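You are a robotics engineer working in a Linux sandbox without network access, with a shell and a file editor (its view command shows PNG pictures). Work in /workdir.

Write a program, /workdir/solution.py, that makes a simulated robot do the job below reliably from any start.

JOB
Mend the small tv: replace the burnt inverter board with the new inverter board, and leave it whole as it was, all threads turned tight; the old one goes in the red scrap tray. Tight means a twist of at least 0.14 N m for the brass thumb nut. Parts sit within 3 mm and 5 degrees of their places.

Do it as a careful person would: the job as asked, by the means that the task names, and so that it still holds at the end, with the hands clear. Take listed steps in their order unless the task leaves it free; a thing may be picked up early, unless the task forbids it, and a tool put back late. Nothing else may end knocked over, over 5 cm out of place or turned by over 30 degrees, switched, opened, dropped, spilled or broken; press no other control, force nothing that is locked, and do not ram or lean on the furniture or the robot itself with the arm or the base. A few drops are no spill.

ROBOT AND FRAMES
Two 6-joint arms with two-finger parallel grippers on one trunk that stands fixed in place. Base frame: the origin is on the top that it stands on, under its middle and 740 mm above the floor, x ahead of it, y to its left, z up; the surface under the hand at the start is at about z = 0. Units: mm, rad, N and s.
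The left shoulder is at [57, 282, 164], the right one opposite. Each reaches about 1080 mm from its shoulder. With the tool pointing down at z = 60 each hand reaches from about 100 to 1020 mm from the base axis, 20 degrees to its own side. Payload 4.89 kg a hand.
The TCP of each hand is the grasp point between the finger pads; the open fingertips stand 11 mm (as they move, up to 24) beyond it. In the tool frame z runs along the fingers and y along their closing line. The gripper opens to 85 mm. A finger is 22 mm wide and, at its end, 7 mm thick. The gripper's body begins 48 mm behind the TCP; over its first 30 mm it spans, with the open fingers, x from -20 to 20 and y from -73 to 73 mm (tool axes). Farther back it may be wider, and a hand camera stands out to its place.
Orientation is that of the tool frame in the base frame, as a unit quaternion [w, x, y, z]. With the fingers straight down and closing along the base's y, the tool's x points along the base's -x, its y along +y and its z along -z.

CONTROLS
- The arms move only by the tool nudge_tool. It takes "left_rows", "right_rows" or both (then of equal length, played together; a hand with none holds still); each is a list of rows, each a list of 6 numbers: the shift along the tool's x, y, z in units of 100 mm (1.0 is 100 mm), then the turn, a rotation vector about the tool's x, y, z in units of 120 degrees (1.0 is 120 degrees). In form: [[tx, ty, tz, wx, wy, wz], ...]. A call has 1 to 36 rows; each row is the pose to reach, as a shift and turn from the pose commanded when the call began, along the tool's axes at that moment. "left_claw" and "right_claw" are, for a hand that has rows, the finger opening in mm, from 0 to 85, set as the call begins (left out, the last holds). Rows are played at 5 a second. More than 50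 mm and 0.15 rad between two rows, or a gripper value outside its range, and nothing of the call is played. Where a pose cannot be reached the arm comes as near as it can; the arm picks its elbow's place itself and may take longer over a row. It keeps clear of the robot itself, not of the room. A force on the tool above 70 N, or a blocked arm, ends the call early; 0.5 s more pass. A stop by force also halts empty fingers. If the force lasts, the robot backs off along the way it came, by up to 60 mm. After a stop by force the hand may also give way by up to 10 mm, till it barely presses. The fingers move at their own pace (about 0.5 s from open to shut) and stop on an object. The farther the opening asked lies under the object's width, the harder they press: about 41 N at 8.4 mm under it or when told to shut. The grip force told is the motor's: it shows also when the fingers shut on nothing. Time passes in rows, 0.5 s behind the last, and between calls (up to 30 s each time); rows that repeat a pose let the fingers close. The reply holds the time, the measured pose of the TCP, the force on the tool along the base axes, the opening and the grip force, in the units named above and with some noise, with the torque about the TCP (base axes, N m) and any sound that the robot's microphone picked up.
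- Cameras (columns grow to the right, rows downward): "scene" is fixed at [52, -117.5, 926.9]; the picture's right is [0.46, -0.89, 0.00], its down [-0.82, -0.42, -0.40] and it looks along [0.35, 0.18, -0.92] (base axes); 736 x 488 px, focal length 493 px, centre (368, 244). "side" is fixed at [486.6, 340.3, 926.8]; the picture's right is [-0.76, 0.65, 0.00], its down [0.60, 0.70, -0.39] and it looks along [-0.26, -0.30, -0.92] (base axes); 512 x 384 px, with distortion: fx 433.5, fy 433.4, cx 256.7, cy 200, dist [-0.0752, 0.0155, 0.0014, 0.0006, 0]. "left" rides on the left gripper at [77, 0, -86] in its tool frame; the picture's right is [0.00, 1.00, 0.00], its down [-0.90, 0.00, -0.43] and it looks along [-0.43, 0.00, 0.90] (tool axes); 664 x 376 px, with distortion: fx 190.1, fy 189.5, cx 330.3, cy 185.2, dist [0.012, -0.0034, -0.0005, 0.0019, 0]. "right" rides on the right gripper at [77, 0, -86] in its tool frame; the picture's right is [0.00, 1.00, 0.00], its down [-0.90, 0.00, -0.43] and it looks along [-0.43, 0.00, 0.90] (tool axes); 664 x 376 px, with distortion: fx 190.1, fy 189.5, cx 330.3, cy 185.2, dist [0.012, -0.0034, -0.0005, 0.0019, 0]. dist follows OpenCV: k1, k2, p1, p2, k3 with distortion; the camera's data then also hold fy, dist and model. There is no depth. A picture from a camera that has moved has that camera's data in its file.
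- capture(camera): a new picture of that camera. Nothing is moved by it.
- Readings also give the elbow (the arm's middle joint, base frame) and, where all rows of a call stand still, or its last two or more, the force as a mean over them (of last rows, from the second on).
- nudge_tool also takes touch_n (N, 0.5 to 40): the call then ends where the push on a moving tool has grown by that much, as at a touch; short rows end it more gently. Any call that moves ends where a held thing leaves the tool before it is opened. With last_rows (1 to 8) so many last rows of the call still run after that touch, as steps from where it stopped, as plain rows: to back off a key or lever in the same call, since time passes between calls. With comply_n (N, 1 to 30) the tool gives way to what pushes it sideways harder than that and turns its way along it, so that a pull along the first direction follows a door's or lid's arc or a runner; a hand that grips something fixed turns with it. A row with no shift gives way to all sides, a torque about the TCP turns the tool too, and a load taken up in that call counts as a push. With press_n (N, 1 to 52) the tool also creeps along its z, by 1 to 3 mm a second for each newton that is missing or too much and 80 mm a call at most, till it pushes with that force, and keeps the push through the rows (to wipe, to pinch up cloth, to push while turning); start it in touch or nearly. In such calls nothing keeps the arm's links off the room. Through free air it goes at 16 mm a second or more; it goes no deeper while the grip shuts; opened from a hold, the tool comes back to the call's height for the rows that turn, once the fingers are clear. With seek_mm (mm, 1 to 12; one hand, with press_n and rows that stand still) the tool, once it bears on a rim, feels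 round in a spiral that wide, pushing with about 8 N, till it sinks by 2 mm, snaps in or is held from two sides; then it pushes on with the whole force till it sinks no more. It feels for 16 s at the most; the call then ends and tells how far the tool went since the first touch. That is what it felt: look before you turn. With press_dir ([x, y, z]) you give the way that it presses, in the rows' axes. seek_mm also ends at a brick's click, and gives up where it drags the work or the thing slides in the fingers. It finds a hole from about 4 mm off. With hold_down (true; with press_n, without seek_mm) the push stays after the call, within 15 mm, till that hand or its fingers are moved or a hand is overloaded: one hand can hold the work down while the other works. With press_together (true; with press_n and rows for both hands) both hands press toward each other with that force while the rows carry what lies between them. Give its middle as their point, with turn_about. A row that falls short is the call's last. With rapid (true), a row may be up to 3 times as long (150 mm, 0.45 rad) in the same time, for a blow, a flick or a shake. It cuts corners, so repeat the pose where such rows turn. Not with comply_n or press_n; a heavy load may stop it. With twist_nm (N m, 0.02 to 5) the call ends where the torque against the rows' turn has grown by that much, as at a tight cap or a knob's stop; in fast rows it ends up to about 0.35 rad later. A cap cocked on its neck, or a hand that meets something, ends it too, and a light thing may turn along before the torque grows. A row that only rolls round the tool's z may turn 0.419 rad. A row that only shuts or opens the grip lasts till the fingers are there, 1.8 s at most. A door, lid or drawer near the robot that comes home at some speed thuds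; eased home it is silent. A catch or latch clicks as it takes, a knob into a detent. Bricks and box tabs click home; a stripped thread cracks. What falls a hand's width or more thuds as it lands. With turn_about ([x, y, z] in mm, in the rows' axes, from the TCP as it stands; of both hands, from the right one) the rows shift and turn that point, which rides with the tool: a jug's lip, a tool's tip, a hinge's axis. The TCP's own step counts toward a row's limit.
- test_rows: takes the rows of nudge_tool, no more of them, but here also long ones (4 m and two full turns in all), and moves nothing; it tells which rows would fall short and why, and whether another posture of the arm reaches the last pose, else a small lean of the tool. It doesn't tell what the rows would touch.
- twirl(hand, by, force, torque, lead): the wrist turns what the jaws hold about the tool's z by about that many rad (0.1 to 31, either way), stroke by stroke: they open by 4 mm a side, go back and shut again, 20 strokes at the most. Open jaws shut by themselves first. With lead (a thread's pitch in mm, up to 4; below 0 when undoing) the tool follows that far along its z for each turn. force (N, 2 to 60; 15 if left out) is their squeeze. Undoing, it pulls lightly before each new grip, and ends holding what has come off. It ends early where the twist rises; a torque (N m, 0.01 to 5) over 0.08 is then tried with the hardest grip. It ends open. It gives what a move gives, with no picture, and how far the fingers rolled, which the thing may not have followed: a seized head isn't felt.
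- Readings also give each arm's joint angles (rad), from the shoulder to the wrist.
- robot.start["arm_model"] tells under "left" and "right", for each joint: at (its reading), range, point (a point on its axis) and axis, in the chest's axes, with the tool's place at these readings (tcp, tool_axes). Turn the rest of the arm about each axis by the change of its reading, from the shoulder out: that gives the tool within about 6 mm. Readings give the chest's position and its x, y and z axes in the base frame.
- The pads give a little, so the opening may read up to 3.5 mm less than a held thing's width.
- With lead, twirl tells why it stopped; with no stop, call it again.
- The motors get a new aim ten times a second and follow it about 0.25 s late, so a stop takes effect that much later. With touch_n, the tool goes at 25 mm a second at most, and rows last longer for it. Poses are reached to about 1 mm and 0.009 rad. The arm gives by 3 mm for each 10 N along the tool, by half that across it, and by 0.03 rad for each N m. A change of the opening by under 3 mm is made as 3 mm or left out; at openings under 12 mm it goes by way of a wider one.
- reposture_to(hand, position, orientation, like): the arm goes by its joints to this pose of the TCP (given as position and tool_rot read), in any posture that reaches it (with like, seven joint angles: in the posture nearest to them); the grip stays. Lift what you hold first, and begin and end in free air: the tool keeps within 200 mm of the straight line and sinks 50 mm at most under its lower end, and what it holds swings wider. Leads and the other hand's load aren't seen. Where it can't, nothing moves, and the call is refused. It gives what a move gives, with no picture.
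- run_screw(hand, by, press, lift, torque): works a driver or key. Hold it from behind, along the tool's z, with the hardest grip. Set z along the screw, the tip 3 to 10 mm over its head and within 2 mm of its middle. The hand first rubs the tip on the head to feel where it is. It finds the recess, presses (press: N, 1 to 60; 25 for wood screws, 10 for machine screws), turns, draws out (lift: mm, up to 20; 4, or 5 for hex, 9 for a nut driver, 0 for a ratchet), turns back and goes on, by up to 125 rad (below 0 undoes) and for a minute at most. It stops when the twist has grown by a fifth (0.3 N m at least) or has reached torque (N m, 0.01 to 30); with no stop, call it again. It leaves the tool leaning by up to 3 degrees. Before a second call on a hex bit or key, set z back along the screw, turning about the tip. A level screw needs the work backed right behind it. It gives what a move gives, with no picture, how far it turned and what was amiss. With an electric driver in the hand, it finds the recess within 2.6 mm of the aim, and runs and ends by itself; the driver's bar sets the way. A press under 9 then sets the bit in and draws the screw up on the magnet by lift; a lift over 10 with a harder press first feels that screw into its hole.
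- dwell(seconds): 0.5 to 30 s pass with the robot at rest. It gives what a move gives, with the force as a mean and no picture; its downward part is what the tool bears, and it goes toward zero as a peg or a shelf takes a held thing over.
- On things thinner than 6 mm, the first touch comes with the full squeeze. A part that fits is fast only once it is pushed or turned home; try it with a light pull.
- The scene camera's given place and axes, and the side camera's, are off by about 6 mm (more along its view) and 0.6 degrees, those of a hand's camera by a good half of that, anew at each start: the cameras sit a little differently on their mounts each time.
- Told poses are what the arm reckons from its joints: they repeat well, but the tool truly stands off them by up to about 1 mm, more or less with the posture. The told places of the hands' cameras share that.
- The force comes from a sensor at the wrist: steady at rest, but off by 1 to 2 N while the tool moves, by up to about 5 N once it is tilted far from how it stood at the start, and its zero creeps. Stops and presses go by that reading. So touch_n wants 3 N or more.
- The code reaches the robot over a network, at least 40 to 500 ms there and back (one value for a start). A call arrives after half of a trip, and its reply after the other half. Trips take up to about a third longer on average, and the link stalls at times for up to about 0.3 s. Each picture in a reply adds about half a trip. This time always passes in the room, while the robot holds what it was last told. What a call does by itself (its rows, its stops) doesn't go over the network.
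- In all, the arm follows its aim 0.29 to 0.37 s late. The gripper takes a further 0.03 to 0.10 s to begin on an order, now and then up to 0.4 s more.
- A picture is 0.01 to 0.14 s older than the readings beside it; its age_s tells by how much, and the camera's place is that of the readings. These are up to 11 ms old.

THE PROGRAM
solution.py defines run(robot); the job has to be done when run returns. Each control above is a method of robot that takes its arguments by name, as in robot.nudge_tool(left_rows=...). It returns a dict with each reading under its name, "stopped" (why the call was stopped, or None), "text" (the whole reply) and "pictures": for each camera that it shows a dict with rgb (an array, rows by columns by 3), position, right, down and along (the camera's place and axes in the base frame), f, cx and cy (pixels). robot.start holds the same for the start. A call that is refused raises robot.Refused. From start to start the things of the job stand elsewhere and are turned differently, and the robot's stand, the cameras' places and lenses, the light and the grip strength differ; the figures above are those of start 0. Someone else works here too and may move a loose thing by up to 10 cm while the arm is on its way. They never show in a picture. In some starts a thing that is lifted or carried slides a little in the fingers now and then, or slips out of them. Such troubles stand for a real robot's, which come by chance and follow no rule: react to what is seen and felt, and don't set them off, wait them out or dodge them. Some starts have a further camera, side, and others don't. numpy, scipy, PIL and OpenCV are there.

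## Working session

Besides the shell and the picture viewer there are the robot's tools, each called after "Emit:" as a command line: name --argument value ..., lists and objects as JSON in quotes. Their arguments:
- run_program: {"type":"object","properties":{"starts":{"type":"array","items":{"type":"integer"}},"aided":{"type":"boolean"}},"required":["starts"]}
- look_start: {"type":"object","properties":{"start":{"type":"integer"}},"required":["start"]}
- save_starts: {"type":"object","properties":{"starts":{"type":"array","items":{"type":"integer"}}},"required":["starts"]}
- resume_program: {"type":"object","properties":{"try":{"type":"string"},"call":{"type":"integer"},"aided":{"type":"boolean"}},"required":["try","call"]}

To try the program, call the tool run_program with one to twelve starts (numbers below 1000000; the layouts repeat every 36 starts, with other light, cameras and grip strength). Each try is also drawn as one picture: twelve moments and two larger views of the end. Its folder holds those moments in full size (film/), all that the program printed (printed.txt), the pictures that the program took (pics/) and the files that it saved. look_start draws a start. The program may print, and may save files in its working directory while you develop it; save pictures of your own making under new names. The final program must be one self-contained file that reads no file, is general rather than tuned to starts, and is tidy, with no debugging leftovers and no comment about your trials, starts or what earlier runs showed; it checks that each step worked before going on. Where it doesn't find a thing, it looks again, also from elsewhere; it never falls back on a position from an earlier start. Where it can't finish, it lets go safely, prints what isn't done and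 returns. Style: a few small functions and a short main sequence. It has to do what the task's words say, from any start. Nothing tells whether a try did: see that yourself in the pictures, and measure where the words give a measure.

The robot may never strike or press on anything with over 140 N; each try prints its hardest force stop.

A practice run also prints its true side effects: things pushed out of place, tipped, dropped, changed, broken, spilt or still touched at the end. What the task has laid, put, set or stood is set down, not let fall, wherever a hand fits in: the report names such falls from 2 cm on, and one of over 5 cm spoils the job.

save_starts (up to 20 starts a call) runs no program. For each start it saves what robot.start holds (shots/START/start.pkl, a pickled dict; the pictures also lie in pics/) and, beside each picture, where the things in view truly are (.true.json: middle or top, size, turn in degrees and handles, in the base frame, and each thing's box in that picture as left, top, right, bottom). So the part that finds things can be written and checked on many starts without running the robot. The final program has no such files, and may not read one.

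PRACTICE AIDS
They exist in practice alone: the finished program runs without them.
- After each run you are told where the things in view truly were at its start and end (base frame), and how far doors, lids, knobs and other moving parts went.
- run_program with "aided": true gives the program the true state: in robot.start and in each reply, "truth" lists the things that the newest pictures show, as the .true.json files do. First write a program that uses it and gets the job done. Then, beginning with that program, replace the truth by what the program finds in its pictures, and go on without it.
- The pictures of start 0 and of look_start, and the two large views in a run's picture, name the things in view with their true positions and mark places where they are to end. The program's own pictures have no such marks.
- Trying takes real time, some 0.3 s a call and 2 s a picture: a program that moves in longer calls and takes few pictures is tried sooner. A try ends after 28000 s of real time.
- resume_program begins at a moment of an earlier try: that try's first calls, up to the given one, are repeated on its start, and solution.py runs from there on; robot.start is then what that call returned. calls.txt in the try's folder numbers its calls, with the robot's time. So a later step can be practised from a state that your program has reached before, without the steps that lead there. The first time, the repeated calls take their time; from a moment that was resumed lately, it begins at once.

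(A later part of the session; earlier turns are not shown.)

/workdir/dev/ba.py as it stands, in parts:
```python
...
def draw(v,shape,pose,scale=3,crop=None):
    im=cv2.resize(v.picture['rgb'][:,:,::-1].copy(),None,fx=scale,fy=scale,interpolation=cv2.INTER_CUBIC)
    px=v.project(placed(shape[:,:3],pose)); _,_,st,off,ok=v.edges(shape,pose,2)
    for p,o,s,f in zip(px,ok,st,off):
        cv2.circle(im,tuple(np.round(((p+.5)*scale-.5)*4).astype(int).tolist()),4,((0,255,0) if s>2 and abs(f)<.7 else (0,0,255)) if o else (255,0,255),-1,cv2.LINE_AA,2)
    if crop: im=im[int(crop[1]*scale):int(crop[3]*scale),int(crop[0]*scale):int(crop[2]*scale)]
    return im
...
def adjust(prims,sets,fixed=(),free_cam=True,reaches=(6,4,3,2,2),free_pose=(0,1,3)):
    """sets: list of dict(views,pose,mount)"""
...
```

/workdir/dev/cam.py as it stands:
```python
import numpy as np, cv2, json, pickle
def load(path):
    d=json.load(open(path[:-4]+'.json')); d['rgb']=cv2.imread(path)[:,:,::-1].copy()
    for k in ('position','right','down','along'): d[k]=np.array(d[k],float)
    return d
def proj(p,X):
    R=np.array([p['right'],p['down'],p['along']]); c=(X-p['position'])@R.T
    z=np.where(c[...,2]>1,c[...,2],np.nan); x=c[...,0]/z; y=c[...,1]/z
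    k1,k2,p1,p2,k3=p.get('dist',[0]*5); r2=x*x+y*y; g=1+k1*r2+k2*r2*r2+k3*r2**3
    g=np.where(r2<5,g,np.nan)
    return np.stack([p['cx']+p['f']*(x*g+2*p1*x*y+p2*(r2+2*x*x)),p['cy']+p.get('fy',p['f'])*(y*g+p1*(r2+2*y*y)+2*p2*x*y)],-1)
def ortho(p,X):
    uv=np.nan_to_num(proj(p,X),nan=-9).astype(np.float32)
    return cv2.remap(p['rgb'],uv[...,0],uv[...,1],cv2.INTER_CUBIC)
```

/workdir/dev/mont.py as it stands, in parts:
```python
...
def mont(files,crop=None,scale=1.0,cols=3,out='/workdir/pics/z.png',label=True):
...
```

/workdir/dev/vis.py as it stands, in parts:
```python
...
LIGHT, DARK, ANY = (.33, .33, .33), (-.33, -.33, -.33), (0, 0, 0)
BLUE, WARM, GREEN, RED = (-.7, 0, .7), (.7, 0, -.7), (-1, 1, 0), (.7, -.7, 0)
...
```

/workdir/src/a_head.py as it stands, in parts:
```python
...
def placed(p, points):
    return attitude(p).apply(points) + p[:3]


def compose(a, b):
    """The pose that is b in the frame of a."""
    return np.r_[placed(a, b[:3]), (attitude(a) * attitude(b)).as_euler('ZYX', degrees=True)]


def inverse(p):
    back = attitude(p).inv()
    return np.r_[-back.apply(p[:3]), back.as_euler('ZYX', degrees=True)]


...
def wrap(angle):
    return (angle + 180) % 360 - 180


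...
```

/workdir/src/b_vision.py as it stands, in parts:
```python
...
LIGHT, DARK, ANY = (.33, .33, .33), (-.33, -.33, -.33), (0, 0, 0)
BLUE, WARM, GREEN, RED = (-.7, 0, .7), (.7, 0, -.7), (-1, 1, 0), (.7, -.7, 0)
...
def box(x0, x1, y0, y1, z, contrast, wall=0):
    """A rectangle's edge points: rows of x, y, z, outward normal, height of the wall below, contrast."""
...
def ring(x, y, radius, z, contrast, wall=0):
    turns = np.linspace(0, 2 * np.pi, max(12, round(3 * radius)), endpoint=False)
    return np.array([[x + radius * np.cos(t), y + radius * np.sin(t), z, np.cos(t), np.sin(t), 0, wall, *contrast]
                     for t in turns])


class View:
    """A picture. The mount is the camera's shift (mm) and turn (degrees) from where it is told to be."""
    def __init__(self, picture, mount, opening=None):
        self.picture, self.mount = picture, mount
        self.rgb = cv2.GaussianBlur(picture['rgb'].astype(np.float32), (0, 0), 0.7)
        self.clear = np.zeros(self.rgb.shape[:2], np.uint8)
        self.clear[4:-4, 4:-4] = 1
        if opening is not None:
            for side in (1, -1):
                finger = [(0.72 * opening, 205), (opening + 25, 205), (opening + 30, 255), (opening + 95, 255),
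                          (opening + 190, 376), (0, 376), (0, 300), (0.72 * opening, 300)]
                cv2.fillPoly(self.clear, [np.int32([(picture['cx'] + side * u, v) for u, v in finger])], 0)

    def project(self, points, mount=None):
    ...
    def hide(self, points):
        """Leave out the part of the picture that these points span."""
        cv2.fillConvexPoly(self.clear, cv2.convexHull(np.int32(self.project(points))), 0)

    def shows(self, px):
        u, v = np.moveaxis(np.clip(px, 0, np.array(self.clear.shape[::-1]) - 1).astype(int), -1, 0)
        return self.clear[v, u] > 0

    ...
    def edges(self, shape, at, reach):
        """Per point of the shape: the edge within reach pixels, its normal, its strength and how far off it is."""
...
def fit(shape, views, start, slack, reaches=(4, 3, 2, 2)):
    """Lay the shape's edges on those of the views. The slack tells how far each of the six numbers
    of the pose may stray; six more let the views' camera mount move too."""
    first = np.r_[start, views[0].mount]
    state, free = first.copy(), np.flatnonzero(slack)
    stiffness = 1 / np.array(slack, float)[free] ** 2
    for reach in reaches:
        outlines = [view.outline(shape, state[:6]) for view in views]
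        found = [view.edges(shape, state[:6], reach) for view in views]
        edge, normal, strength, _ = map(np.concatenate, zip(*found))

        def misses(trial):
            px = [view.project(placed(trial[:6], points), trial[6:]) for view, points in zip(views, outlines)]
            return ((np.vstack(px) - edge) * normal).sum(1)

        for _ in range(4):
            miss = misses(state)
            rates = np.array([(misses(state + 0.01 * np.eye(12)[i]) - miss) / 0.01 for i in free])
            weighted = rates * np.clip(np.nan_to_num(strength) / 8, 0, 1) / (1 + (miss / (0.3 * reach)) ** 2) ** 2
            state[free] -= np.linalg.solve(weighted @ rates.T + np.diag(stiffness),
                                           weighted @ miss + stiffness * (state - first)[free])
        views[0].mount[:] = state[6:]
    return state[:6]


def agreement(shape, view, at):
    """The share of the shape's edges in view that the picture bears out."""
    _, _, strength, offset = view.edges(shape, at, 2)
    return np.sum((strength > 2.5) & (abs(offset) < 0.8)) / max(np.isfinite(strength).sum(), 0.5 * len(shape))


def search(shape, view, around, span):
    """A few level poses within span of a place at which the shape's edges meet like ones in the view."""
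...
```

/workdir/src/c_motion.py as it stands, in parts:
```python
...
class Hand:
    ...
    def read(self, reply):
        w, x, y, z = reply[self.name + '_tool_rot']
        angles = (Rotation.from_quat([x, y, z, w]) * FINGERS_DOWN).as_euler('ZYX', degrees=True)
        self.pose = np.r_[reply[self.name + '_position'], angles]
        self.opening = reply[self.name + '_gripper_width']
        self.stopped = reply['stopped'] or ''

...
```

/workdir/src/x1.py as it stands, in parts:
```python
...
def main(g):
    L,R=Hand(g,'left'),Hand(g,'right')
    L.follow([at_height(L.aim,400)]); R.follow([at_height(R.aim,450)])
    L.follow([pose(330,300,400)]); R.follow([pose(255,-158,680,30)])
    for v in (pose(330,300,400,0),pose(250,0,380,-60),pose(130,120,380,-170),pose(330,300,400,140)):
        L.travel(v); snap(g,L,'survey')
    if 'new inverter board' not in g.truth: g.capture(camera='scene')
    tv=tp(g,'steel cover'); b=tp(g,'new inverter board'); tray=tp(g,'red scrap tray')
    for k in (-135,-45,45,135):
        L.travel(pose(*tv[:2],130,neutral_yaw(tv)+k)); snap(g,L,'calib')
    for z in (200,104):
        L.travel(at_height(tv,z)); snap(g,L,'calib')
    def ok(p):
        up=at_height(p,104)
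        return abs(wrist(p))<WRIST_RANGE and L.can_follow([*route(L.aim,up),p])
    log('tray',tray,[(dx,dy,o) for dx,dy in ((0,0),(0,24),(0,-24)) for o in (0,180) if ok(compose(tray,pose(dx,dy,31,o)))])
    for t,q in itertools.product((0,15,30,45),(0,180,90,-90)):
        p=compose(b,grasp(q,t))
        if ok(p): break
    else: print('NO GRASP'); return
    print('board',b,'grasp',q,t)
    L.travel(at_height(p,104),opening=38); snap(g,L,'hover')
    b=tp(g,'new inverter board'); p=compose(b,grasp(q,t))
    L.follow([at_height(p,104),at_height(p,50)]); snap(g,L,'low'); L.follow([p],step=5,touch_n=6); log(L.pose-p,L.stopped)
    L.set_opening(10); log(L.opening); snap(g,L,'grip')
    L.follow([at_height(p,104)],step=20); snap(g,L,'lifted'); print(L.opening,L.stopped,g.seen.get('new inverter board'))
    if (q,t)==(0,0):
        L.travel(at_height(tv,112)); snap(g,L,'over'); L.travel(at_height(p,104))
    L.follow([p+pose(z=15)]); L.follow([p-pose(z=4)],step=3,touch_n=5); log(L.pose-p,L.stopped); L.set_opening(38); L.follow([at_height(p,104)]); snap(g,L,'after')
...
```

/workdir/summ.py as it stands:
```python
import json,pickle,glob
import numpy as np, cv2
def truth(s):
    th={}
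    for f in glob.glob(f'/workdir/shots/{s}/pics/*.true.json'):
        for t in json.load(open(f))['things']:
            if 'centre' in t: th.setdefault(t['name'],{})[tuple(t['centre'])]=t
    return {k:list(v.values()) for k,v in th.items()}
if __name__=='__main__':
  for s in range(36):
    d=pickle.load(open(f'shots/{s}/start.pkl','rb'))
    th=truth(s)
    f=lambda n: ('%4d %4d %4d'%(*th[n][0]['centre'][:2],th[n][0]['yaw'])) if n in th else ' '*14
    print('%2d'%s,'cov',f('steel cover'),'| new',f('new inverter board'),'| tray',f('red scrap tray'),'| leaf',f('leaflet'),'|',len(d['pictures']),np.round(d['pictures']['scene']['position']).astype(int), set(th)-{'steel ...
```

View /workdir/pics/z.png

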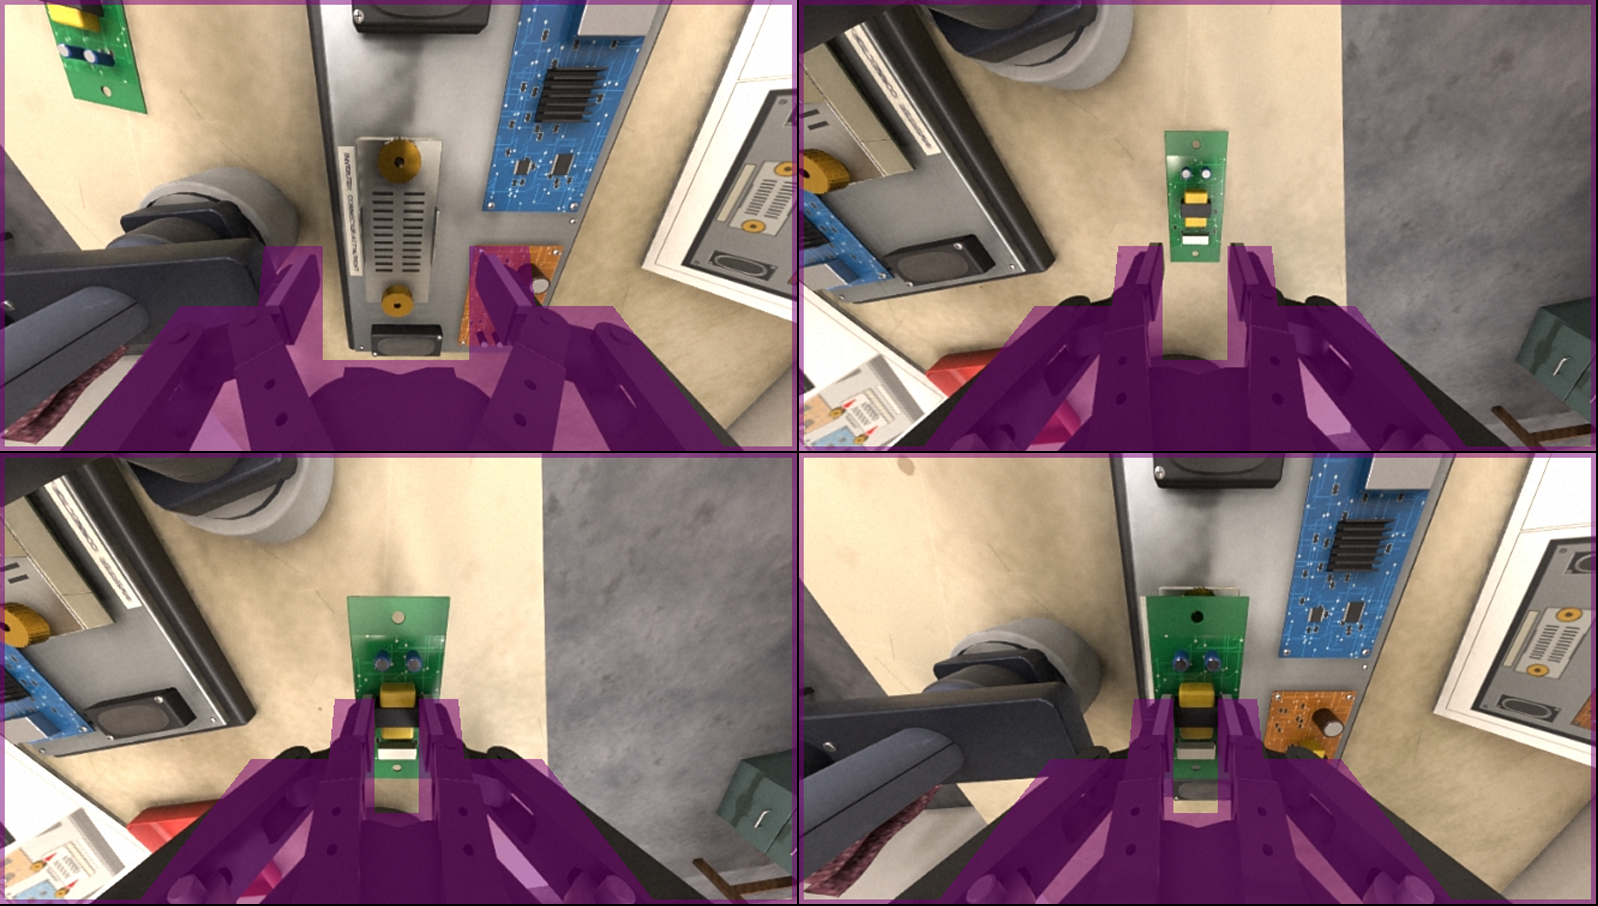

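```bash
cd /workdir/dev; cat > ba3.py <<'E'
from ba import *
import pickle,re
M=pickle.load(open('/workdir/src/m1.pkl','rb'))
def pics(run):
    f=sorted(glob.glob(f'/workdir/runs/{run}/pics/*left.png'))[1:]; out=[]
    for l,x in zip([l for l in open(f'/workdir/runs/{run}/log.txt') if l.startswith('PIC')],f):
        m=re.match(r'PIC \d+ (\S+) (\S+) (\[.*?\]) (.*)',l); out.append((m[1],float(m[2]),np.array(eval(m[3])),eval(m[4]),x))
    return out
sets=[]
P2=pickle.load(open('p2.pkl','rb'))
for s,(pose,mount) in zip((1,4,11,25,35,9),P2):
    f=sorted(glob.glob(f'/workdir/runs/009_start{s}/pics/*left.png'))[3:9]
    sets.append(dict(views=[View(load(x),opening=85) for x in f],pose=pose,mount=mount))
for s in M:
    sets.append(dict(views=[View(load(p[4]),opening=85) for p in pics(f'016_start{s}') if p[0]=='calib'],pose=M[s][0].copy(),mount=M[s][1].copy()))
prims=[('ring',[52,0,2.5,67.8],DARK),('ring',[-52,0,2.5,67.8],DARK),
('box',[-139.8,-10,62.9,132.8,35.1],BLUE),('box',[19.9,139.8,62.9,133,35],WARM),('box',[-55,55,-41.7,-30.4,30.3],WARM),('slots',[0,6,1.15,3.5,16.5,54.8],DARK),
('box',[-159.3,159.3,-44.3,144.4,30],LIGHT)]
sh=adjust(prims,sets,fixed=[(0,0),(0,1),(1,0),(1,1),(5,5)],reaches=(3,2,2,2))
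for S in sets: print(S['pose'],S['mount'])
pickle.dump({s:(S['pose'],S['mount']) for s,S in zip(M,sets[6:])},open('/workdir/src/m2.pkl','wb'))
ims=[draw(sets[6]['views'][4],sh,sets[6]['pose'],2.4,(200,0,530,280)),draw(sets[7]['views'][5],sh,sets[7]['pose'],2.4,(200,0,530,280))]
B=[]
for s,S in zip(M,sets[6:]):
    if s==20: continue
    P=[p for p in pics(f'016_start{s}') if p[0] in('hover','low')]; t=P[0][3]['new inverter board'][0]
    B.append(dict(views=[View(load(p[4]),opening=p[1]) for p in P],pose=np.array([*t[0][:2],0,t[1],0,0.]),mount=S['mount']))
for p in [p for p in pics('016_start4') if p[0] in('lifted','over')]:
    t=p[3]['new inverter board'][0]
    B.append(dict(views=[View(load(p[4]),opening=p[1])],pose=np.array([*t[0][:2],t[0][2]-7.3,t[1],0,0.]),mount=sets[8]['mount']))
NG=(1,-1,0)
prims=[('box',[-62,62,-25,25,1.6],GREEN),('ring',[52,0,3.2,1.6],NG),('ring',[-52,0,3.2,1.6],NG),('box',[28,37.5,-12,12,7.1],NG),('ring',[-30.8,8,3.2,12.3],LIGHT),('ring',[-30.8,-8,3.2,12.3],LIGHT),('box',[-16,-6.5,-9,9,12.5],WARM),('box',[6.5,16,-9,9,12.5],WARM)]
adjust(prims[:1],B,fixed=[(0,j) for j in range(5)],free_cam=False,reaches=(5,4,3,2),free_pose=(0,1,2,3))
for S in B: print(S['pose'])
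sh=adjust(prims,B,fixed=[(1,0),(1,1),(2,0),(2,1),(0,4)],free_cam=False,reaches=(3,3,2,2),free_pose=(0,1,2,3))
for S in B: print(S['pose'])
ims+=[draw(B[0]['views'][0],sh,B[0]['pose'],4,(240,140,430,280)),draw(B[1]['views'][1],sh,B[1]['pose'],4,(240,100,430,280)),draw(B[2]['views'][1],sh,B[2]['pose'],4,(230,140,440,280)),draw(B[4]['views'][0],sh,B[4]['pose'],4,(240,100,430,280))]
mont(ims,cols=3,scale=0.75)
E
python3 ba3.py
```

```text
ring [52.    0.    2.45 67.52] mad 0.21 in 0.84
ring [-52.    -0.     2.56  67.51] mad 0.21 in 0.85
box [-139.8   -10.17   62.72  132.49   35.08] mad 0.18 in 0.94
box [ 19.72 139.56  62.9  132.93  34.86] mad 0.17 in 0.93
box [-54.95  54.78 -41.67 -30.36  30.37] mad 0.24 in 0.87
slots [-0.11  5.98  1.2   3.52 16.39 54.8 ] mad 0.09 in 1.00
box [-159.28  159.24  -44.23  144.32   28.46] mad 0.30 in 0.78
[ 200.73 -218.32   -0.    -86.77    0.      0.  ] [ 2.69  0.99 -5.22  0.02 -0.01 -0.02]
[143.16   2.42  -0.   -95.56  -0.     0.  ] [-0.31  2.98 -1.47 -0.08  0.06  0.06]
[ 235.14 -240.81   -0.    -21.04    0.     -0.  ] [-2.1   0.04 -1.4   0.02 -0.07  0.02]
[ 194.99 -128.63    0.    -90.41   -0.      0.  ] [-2.96 -2.92  5.97 -0.37  0.15  0.12]
[ 221.56 -170.37   -0.    -95.51   -0.     -0.  ] [ 3.05 -0.49 -9.62  0.15  0.12  0.04]
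[ 165.64 -135.02   -0.    -75.94   -0.     -0.  ] [ 3.5  -0.31 -1.17 -0.04 -0.17 -0.12]
[270.38 -25.3   -0.   -28.99  -0.    -0.  ] [ 0.37  3.85 -2.75  0.25 -0.22 -0.15]
[ 229.26 -151.82   -0.    -43.62   -0.     -0.  ] [-0.02  0.52 -0.55 -0.14 -0.17 -0.1 ]
[143.23   2.48  -0.   -95.48  -0.     0.  ] [-0.08  3.41 -1.47  0.    0.03 -0.03]
[191.29 -90.92  -0.   -86.79   0.     0.  ] [ 2.56 -0.92 -1.88 -0.11  0.52  0.24]
box [-62.   62.  -25.   25.    1.6] mad 0.14 in 0.95
[144.51 291.11  -3.21   6.47   0.     0.  ]
[-45.01 160.01  -1.89  72.71  -0.     0.  ]
[ 44.71  85.3   -2.2  179.55  -0.    -0.  ]
[-45.37 160.95  74.29  72.71  -0.     0.  ]
[142.48   1.62  84.09 -95.25  -0.     0.  ]
box [-61.83  61.5  -24.63  24.65   1.6 ] mad 0.13 in 0.98
ring [52.   -0.    2.97  0.98] mad 0.06 in 0.96
ring [-52.     0.     2.94   1.82] mad 0.11 in 0.98
box [ 26.52  36.01 -12.14  12.22   9.01] mad 0.15 in 0.77
ring [-30.9    8.09   3.45  12.92] mad 0.25 in 0.78
ring [-31.14  -7.79   3.3   12.66] mad 0.32 in 0.68
box [-16.33  -6.67  -9.37   9.34  13.74] mad 0.19 in 0.86
box [ 6.48 15.98 -9.11  9.33 12.68] mad 0.18 in 0.81
[145.14 291.38  -0.88   6.48   0.     0.  ]
[-45.11 159.76  -0.78  72.64   0.     0.  ]
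[ 44.58  85.99  -1.21 179.5   -0.    -0.  ]
[-45.47 160.7   75.06  72.73  -0.     0.  ]
[142.     1.89  84.57 -95.58  -0.     0.  ]
```

View /workdir/pics/z.png

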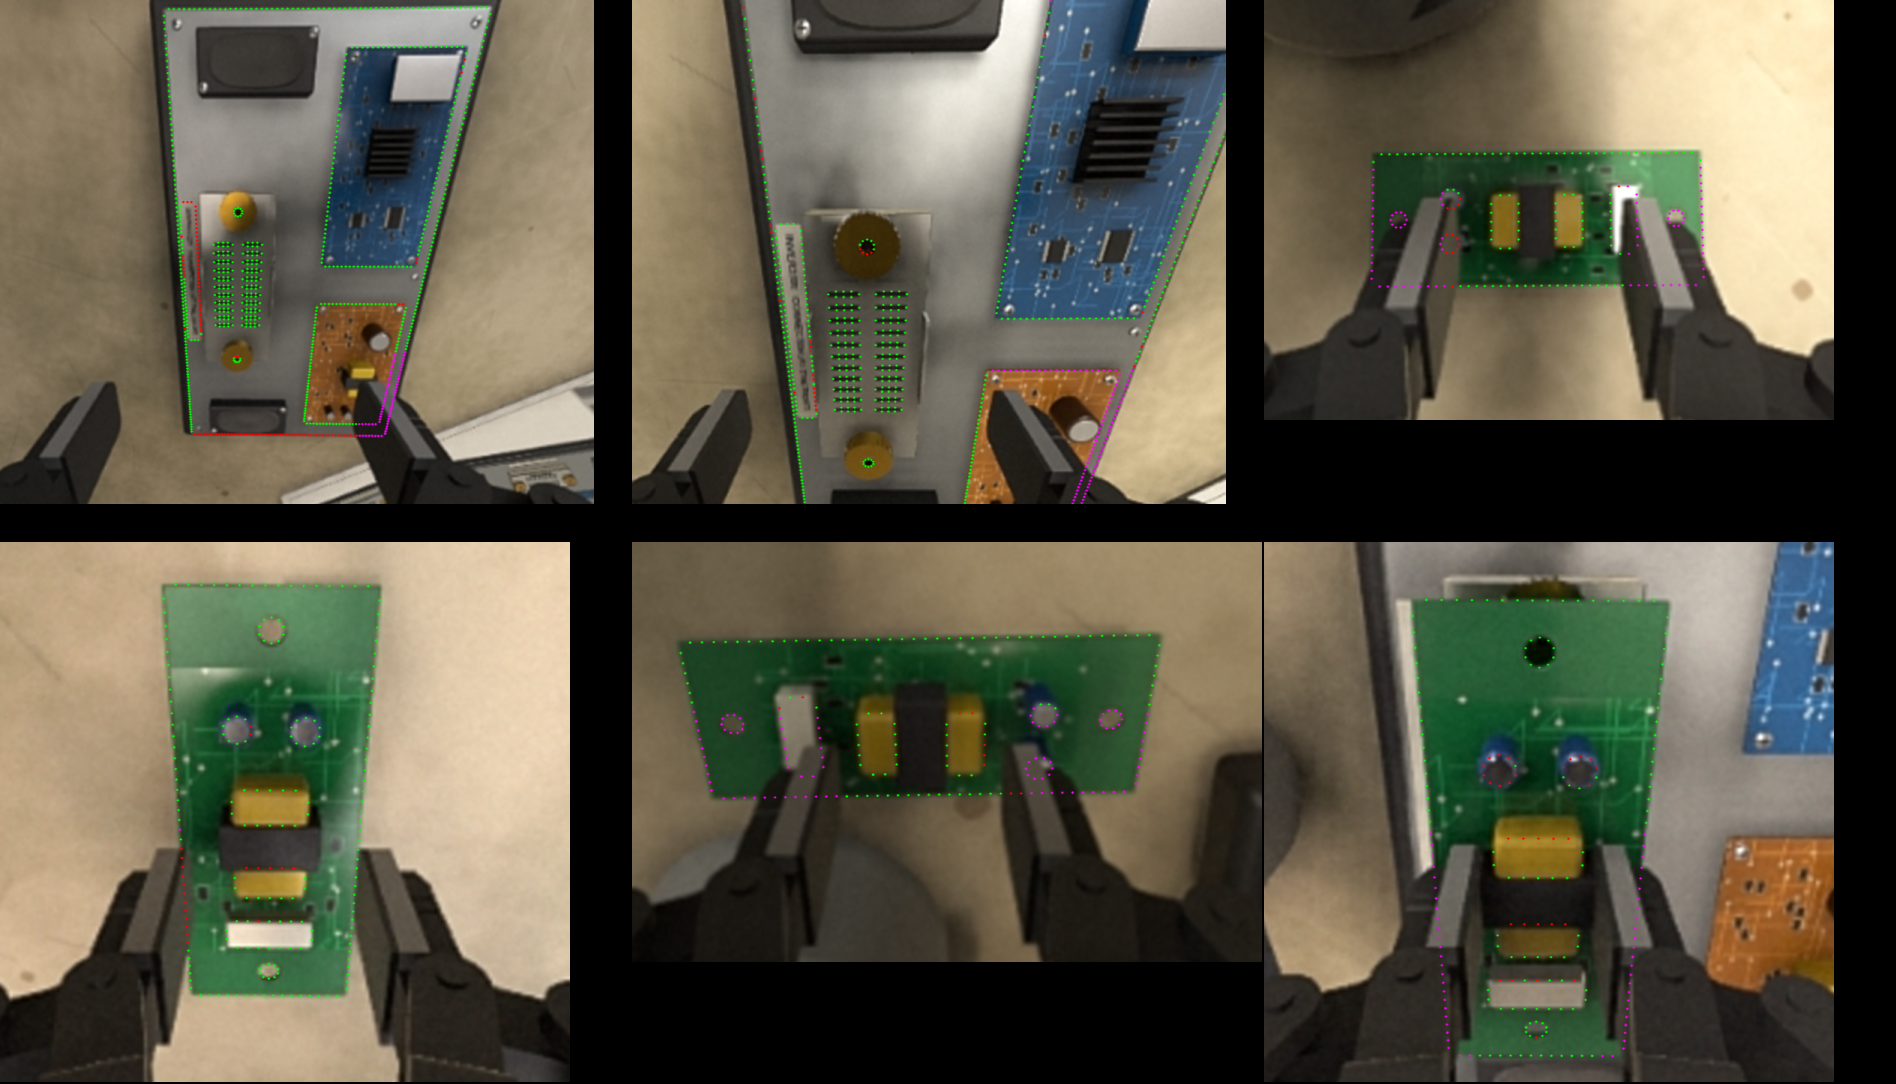

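```bash
cd /workdir/src; python3 - <<'E'
import re
s=open('b_vision.py').read()
s=s.replace("""[(0.72 * opening, 205), (opening + 25, 205), (opening + 30, 255), (opening + 95, 255),
                          (opening + 190, 376), (0, 376), (0, 300), (0.72 * opening, 300)]""","""[(0.72 * opening, 199), (opening + 22, 199), (opening + 30, 240), (opening + 85, 240),
                          (opening + 230, 376), (0, 376), (0, 292), (0.72 * opening, 292)]""")
open('b_vision.py','w').write(s)
E
cat > t2.py <<'E'
exec(open('lab.py').read())
M=pickle.load(open('m2.pkl','rb')); P2=pickle.load(open('../dev/p2.pkl','rb'))
parts={'blue':box(-139.8,-10.2,62.7,132.5,35.1,BLUE),'orange':box(19.7,139.6,62.9,132.9,34.9,WARM),'label':box(-55,54.8,-41.7,-30.4,30.4,WARM),'chassis':box(-159.3,159.3,-44.2,144.3,28.5,LIGHT)}
D={s:(M[s][0],M[s][1],[p[4] for p in pics(f'016_start{s}')][:10]) for s in M}
for s,(p,m) in zip((1,4,11,25,35,9),P2): D[100+s]=(p,m,sorted(glob.glob(f'/workdir/runs/009_start{s}/pics/*left.png'))[1:9])
for n,sh in parts.items():
    r=[]
    for s,(p,m,fs) in D.items():
        for f in fs:
            st=View(load(f),m,85).edges(sh,p,2)[2]
            if np.isfinite(st).sum()>20: r.append(np.nanmedian(st))
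    print(n,np.percentile(r,[0,5,25,50,75,100]))
BOARD=np.vstack([box(-61.7,61.7,-24.65,24.65,1.2,GREEN),ring(52,0,3,1.2,ANY),ring(-52,0,3,1.2,ANY),box(26.6,36,-12.2,12.2,8.5,RED),box(-16.1,16.1,-9.3,9.3,12.7,WARM,8),ring(-31,8,3.3,12.5,ANY),ring(-31,-8,3.3,12.5,ANY)])
TRAY=box(-95,95,-60,60,25,RED,24)
for name,sh in (('new inverter board',BOARD),('red scrap tray',TRAY)):
  for s,(p,m,fs) in D.items():
    T=truth(s%100).get(name,[dict(centre=[0,0],yaw=0)])[0]; out=[]
    for f in fs[:4 if s<100 else 2]:
        v=View(load(f),np.zeros(6),85); c=search(sh,v,pose(220,150),400)
        r=[fit(sh,[v],p,(30,30,0,10,0,0)) for p in c]; a=np.array([agreement(sh,v,p) for p in r]); good=np.array([np.hypot(*(p[:2]-T['centre'][:2]))<20 for p in r])
        k=np.argmax(a*good); out.append('%.2f/%.2f st%2.0f e%2.0f y%4.0f'%((a*good).max(),(a*~good).max(),np.nanmedian(v.edges(sh,r[k],2)[2]),np.hypot(*(r[k][:2]-T['centre'][:2])),wrap(r[k][3]-T['yaw'])) if good.any() else '  --/%.2f               '%a.max())
    print(name[:3],s,' | '.join(out))
E
python3 t2.py 2>&1 | grep -v Warn
```

```text
blue [ 4.38  8.15  9.98 13.19 16.34 25.82]
orange [ 9.39 10.21 14.28 17.03 19.29 26.42]
label [0.   0.36 1.54 2.65 3.24 5.19]
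chassis [ 7.03 15.65 20.68 26.29 31.62 48.68]
new 20 0.93/0.35 st13 e 1 y   0 |   --/0.36                | 0.90/0.33 st18 e 6 y   0 | 0.94/0.39 st11 e 5 y   0
new 21 0.94/0.37 st21 e 2 y   0 |   --/0.36                | 0.97/0.39 st17 e 3 y   0 | 0.96/0.42 st22 e 3 y   0
new 4   --/0.35                |   --/0.40                | 0.97/0.00 st23 e 6 y  -0 | 0.88/0.35 st25 e 9 y  -0
new 24   --/0.37                | 0.94/0.27 st16 e 6 y   0 | 0.99/0.30 st16 e10 y   0 | 0.87/0.37 st15 e15 y   0
new 101 0.96/0.28 st17 e 2 y   0 | 0.95/0.24 st15 e 3 y   0
new 104   --/0.36                |   --/0.36               
new 111 0.90/0.37 st18 e 3 y  -0 | 0.92/0.39 st15 e 2 y  -0
new 125 0.94/0.37 st18 e 4 y  -0 | 0.88/0.31 st15 e 4 y   0
new 135 0.89/0.36 st27 e 6 y  -0 | 0.96/0.39 st20 e 7 y  -0
new 109   --/0.29                |   --/0.37               
red 20 0.70/0.38 st13 e 1 y 180 |   --/0.34                |   --/0.21                | 0.76/0.37 st11 e 5 y  -0
red 21 0.64/0.40 st19 e 4 y   1 | 0.47/0.43 st20 e 2 y-180 |   --/0.50                | 0.94/0.49 st17 e 1 y   0
red 4 0.94/0.38 st14 e 3 y-180 |   --/0.42                | 0.63/0.32 st14 e 3 y   0 | 0.92/0.44 st11 e 3 y-180
red 24 0.96/0.37 st11 e 6 y 180 | 0.47/0.48 st11 e10 y   0 | 0.93/0.43 st14 e 9 y 180 | 0.94/0.37 st 8 e10 y 180
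red 101 0.59/0.37 st15 e 2 y-180 | 0.62/0.37 st16 e 6 y   0
red 104 0.93/0.38 st13 e 3 y-180 |   --/0.36               
red 111 0.90/0.38 st13 e 3 y-180 | 0.63/0.37 st11 e 1 y   0
red 125 0.82/0.38 st16 e 1 y   0 | 0.59/0.40 st15 e 7 y-180
red 135 0.52/0.37 st21 e 4 y   2 | 0.46/0.54 st18 e15 y 179
red 109   --/0.94                |   --/0.96               
```

```bash
cd /workdir/src; sed -i 's/^BLUE, WARM, GREEN, RED = .*/BLUE, WARM, GREEN, RED = (-.45, 0, .45), (.45, 0, -.45), (-.6, .6, 0), (.4, -.4, 0)/; s#np.nan_to_num(strength) / 8#np.nan_to_num(strength) / 5#' b_vision.py; cat > t3.py <<'E'
exec(open('lab.py').read())
M=pickle.load(open('m2.pkl','rb')); P2=pickle.load(open('../dev/p2.pkl','rb'))
blue,orange,label,chassis=box(-139.8,-10.2,62.7,132.5,35.1,BLUE),box(19.7,139.6,62.9,132.9,34.9,WARM),box(-55,54.8,-41.7,-30.4,30.4,WARM),box(-159.3,159.3,-44.2,144.3,28.5,LIGHT)
D={s:(M[s][0],M[s][1],[p[4] for p in pics(f'016_start{s}')][:10]) for s in M}
for s,(p,m) in zip((1,4,11,25,35,9),P2): D[100+s]=(p,m,sorted(glob.glob(f'/workdir/runs/009_start{s}/pics/*left.png'))[1:9])
slots=np.vstack([box(x-1.2,x+1.2,y-6.45,y+6.45,54.8,DARK) for x in range(-30,31,6) for y in (-10,10)])
for n,sh in (('bo',[blue,orange]),('bol',[blue,orange,label]),('boc',[blue,orange,chassis])):
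    sh=np.vstack(sh); E=[]; C=[]
    for s,(p,m,fs) in D.items():
        m=np.zeros(6); V=[View(load(f),m,85) for f in fs[-6:]]
        q=fit(np.vstack([sh]),V,p+pose(5,-4,0,.5),(30,30,0,10,0,0,5,5,8,.5,.5,.5),(10,8,6,4,3,2,2)); C.append(np.r_[compose(inverse(p),q)[[0,1,3]],m-D[s][1]])
        v=V[-1]; v.hide(placed(p,np.array([[x,y,85] for x in(-62,62) for y in (-25,25)])))
        a=fit(sh,[v],q,(30,30,0,10,0,0)); v=View(load(fs[-1]),m,85); b=fit(slots,[v],q,(30,30,3,10,0,0),(2,2)); E.append(compose(inverse(b),a)[[0,1,2,3]])
    print(n,'vs slots',np.mean(E,0),np.std(E,0),'cal',np.mean(C,0),np.std(C,0))
ims=[]
TRAY=box(-95,95,-60,60,25,RED,24)
for s,k in ((20,0),(21,0),(24,1),(101,0),(135,0),(135,1)):
    p,m,fs=D[s]; T=truth(s%100)['red scrap tray'][0]; v=View(load(fs[k]),m,85); q=pose(*T['centre'][:2],0,T['yaw']); c=v.project(q[None,:3])[0]
    ims.append(draw(v,[(TRAY,q)],4,(max(c[0]-70,0),max(c[1]-60,0),c[0]+70,c[1]+60)))
mont(ims,cols=3)
E
python3 t3.py
```

```text
bo vs slots [-0.16  0.07  0.38 -0.08] [0.22 0.1  0.28 0.09] cal [ 0.55  0.47 -0.01 -0.24  0.5   0.32  0.01 -0.03 -0.01] [1.45 1.38 0.03 0.97 1.45 0.62 0.04 0.04 0.02]
bol vs slots [-0.16  0.09  0.41 -0.08] [0.17 0.09 0.21 0.09] cal [ 0.54  0.46 -0.01 -0.2   0.49  0.35  0.01 -0.04 -0.02] [1.43 1.33 0.02 0.83 1.46 0.68 0.03 0.06 0.03]
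boc vs slots [-0.42 -0.1   0.41 -0.21] [0.12 0.1  0.27 0.11] cal [ 0.04  0.02 -0.02  0.24  0.07  0.11  0.02 -0.05 -0.03] [0.06 0.08 0.06 0.36 0.2  0.23 0.05 0.09 0.04]
```

View /workdir/pics/z.png

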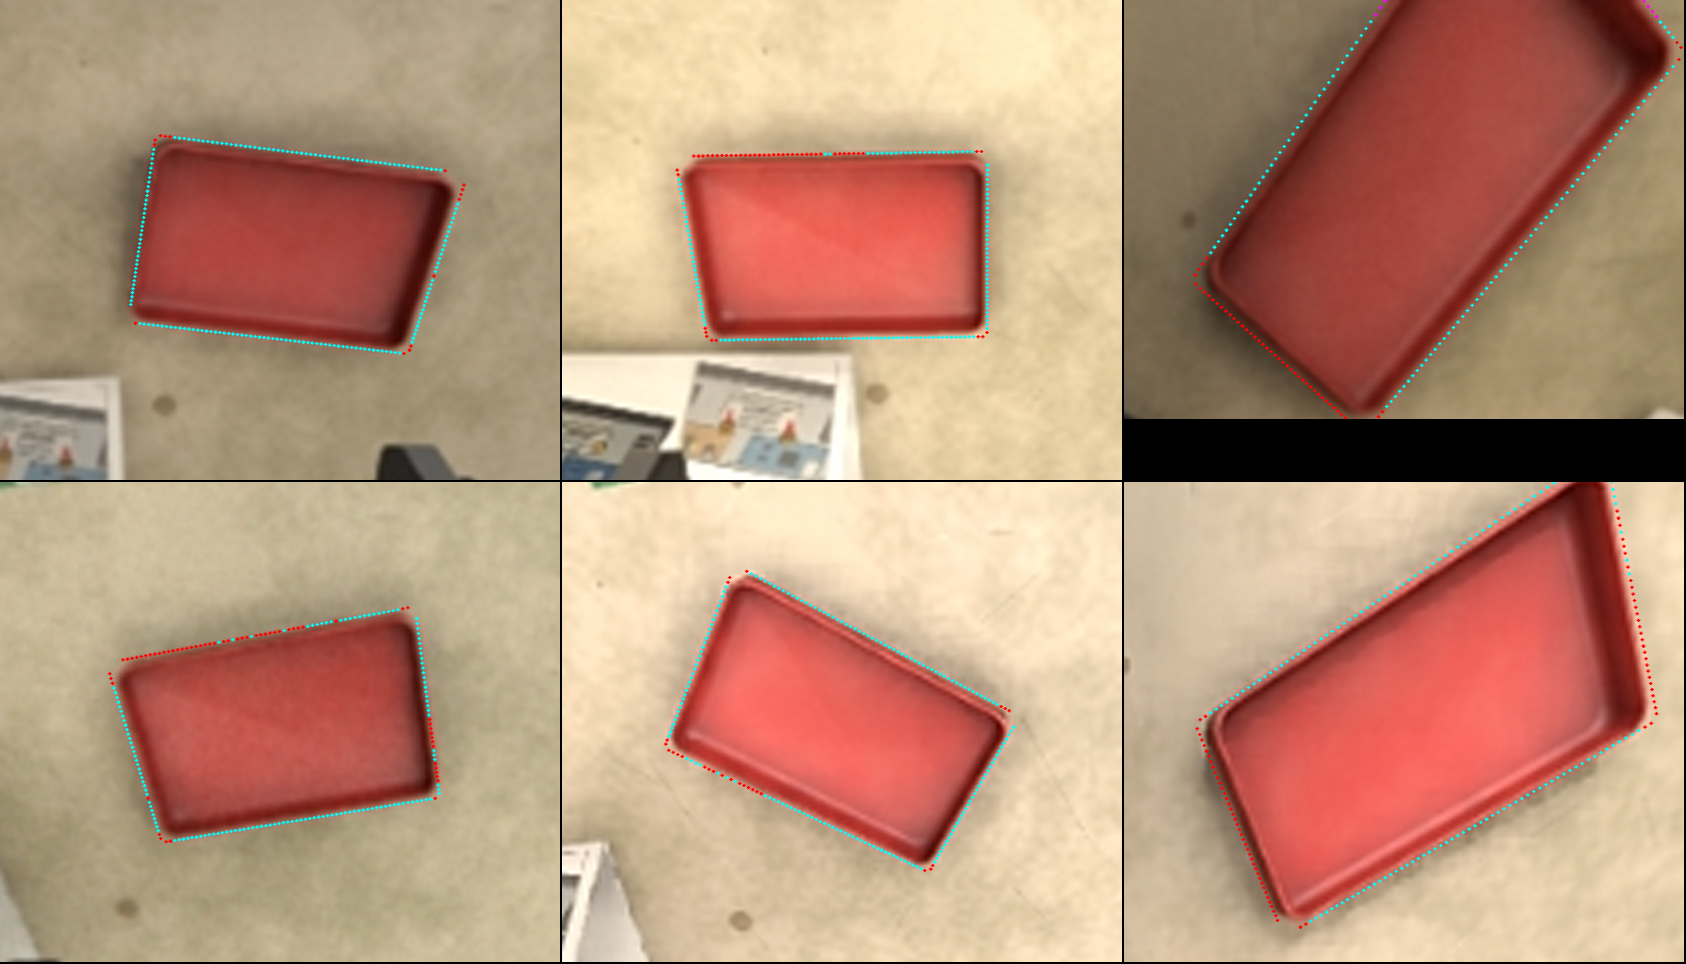

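```bash
cd /workdir/src; cat > t4.py <<'E'
exec(open('lab.py').read())
M=pickle.load(open('m2.pkl','rb')); P2=pickle.load(open('../dev/p2.pkl','rb'))
D={s:(M[s][0],M[s][1],[p[4] for p in pics(f'016_start{s}')][:4]) for s in M}
for s,(p,m) in zip((1,4,11,25,35),P2): D[100+s]=(p,m,sorted(glob.glob(f'/workdir/runs/009_start{s}/pics/*left.png'))[1:3])
V=[]
for s,(p,m,fs) in D.items():
    T=truth(s%100)['red scrap tray'][0]; q=pose(*T['centre'][:2],0,T['yaw'])
    for f in fs:
        v=View(load(f),m,85)
        if v.shows(v.project(placed(q,box(-95,95,-60,60,25,RED)[:,:3]))).mean()>.9: V.append((v,q))
for d in (0,1,2):
  for z in (25,23):
    for wall in (0,8,14,20):
        sh=box(-95+d,95-d,-60+d,60-d,z,RED,wall); a=[agreement(sh,v,fit(sh,[v],q,(30,30,0,10,0,0))) for v,q in V]; print(d,z,wall,np.percentile(a,[0,10,25,50]))
# table colours
ims=[]
for s,(p,m,fs) in list(D.items())[:6]:
    v=View(load(fs[1]),m,85); c=np.log(v.rgb+10); ims.append(np.uint8(np.clip(np.dstack([(c[...,1]-c[...,2])*500+30]*3),0,255)))
mont(ims,cols=3,scale=.9)
E
python3 t4.py
```

```text
0 25 0 [0.67 0.86 0.93 0.95]
0 25 8 [0.93 0.93 0.94 0.95]
0 25 14 [0.67 0.82 0.94 0.95]
0 25 20 [0.47 0.7  0.9  0.95]
0 23 0 [0.67 0.71 0.85 0.92]
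0 23 8 [0.95 0.95 0.95 0.96]
0 23 14 [0.8  0.9  0.95 0.96]
0 23 20 [0.64 0.71 0.95 0.96]
1 25 0 [0.51 0.52 0.61 0.68]
1 25 8 [0.58 0.65 0.71 0.77]
1 25 14 [0.58 0.67 0.76 0.92]
1 25 20 [0.58 0.67 0.76 0.89]
1 23 0 [0.5  0.5  0.51 0.52]
1 23 8 [0.51 0.51 0.52 0.57]
1 23 14 [0.51 0.52 0.61 0.78]
1 23 20 [0.51 0.52 0.62 0.8 ]
2 25 0 [0.49 0.49 0.49 0.49]
2 25 8 [0.49 0.49 0.49 0.5 ]
2 25 14 [0.49 0.49 0.5  0.51]
2 25 20 [0.49 0.49 0.51 0.67]
2 23 0 [0.49 0.49 0.49 0.49]
2 23 8 [0.48 0.49 0.49 0.49]
2 23 14 [0.49 0.49 0.49 0.5 ]
2 23 20 [0.49 0.49 0.5  0.53]
```

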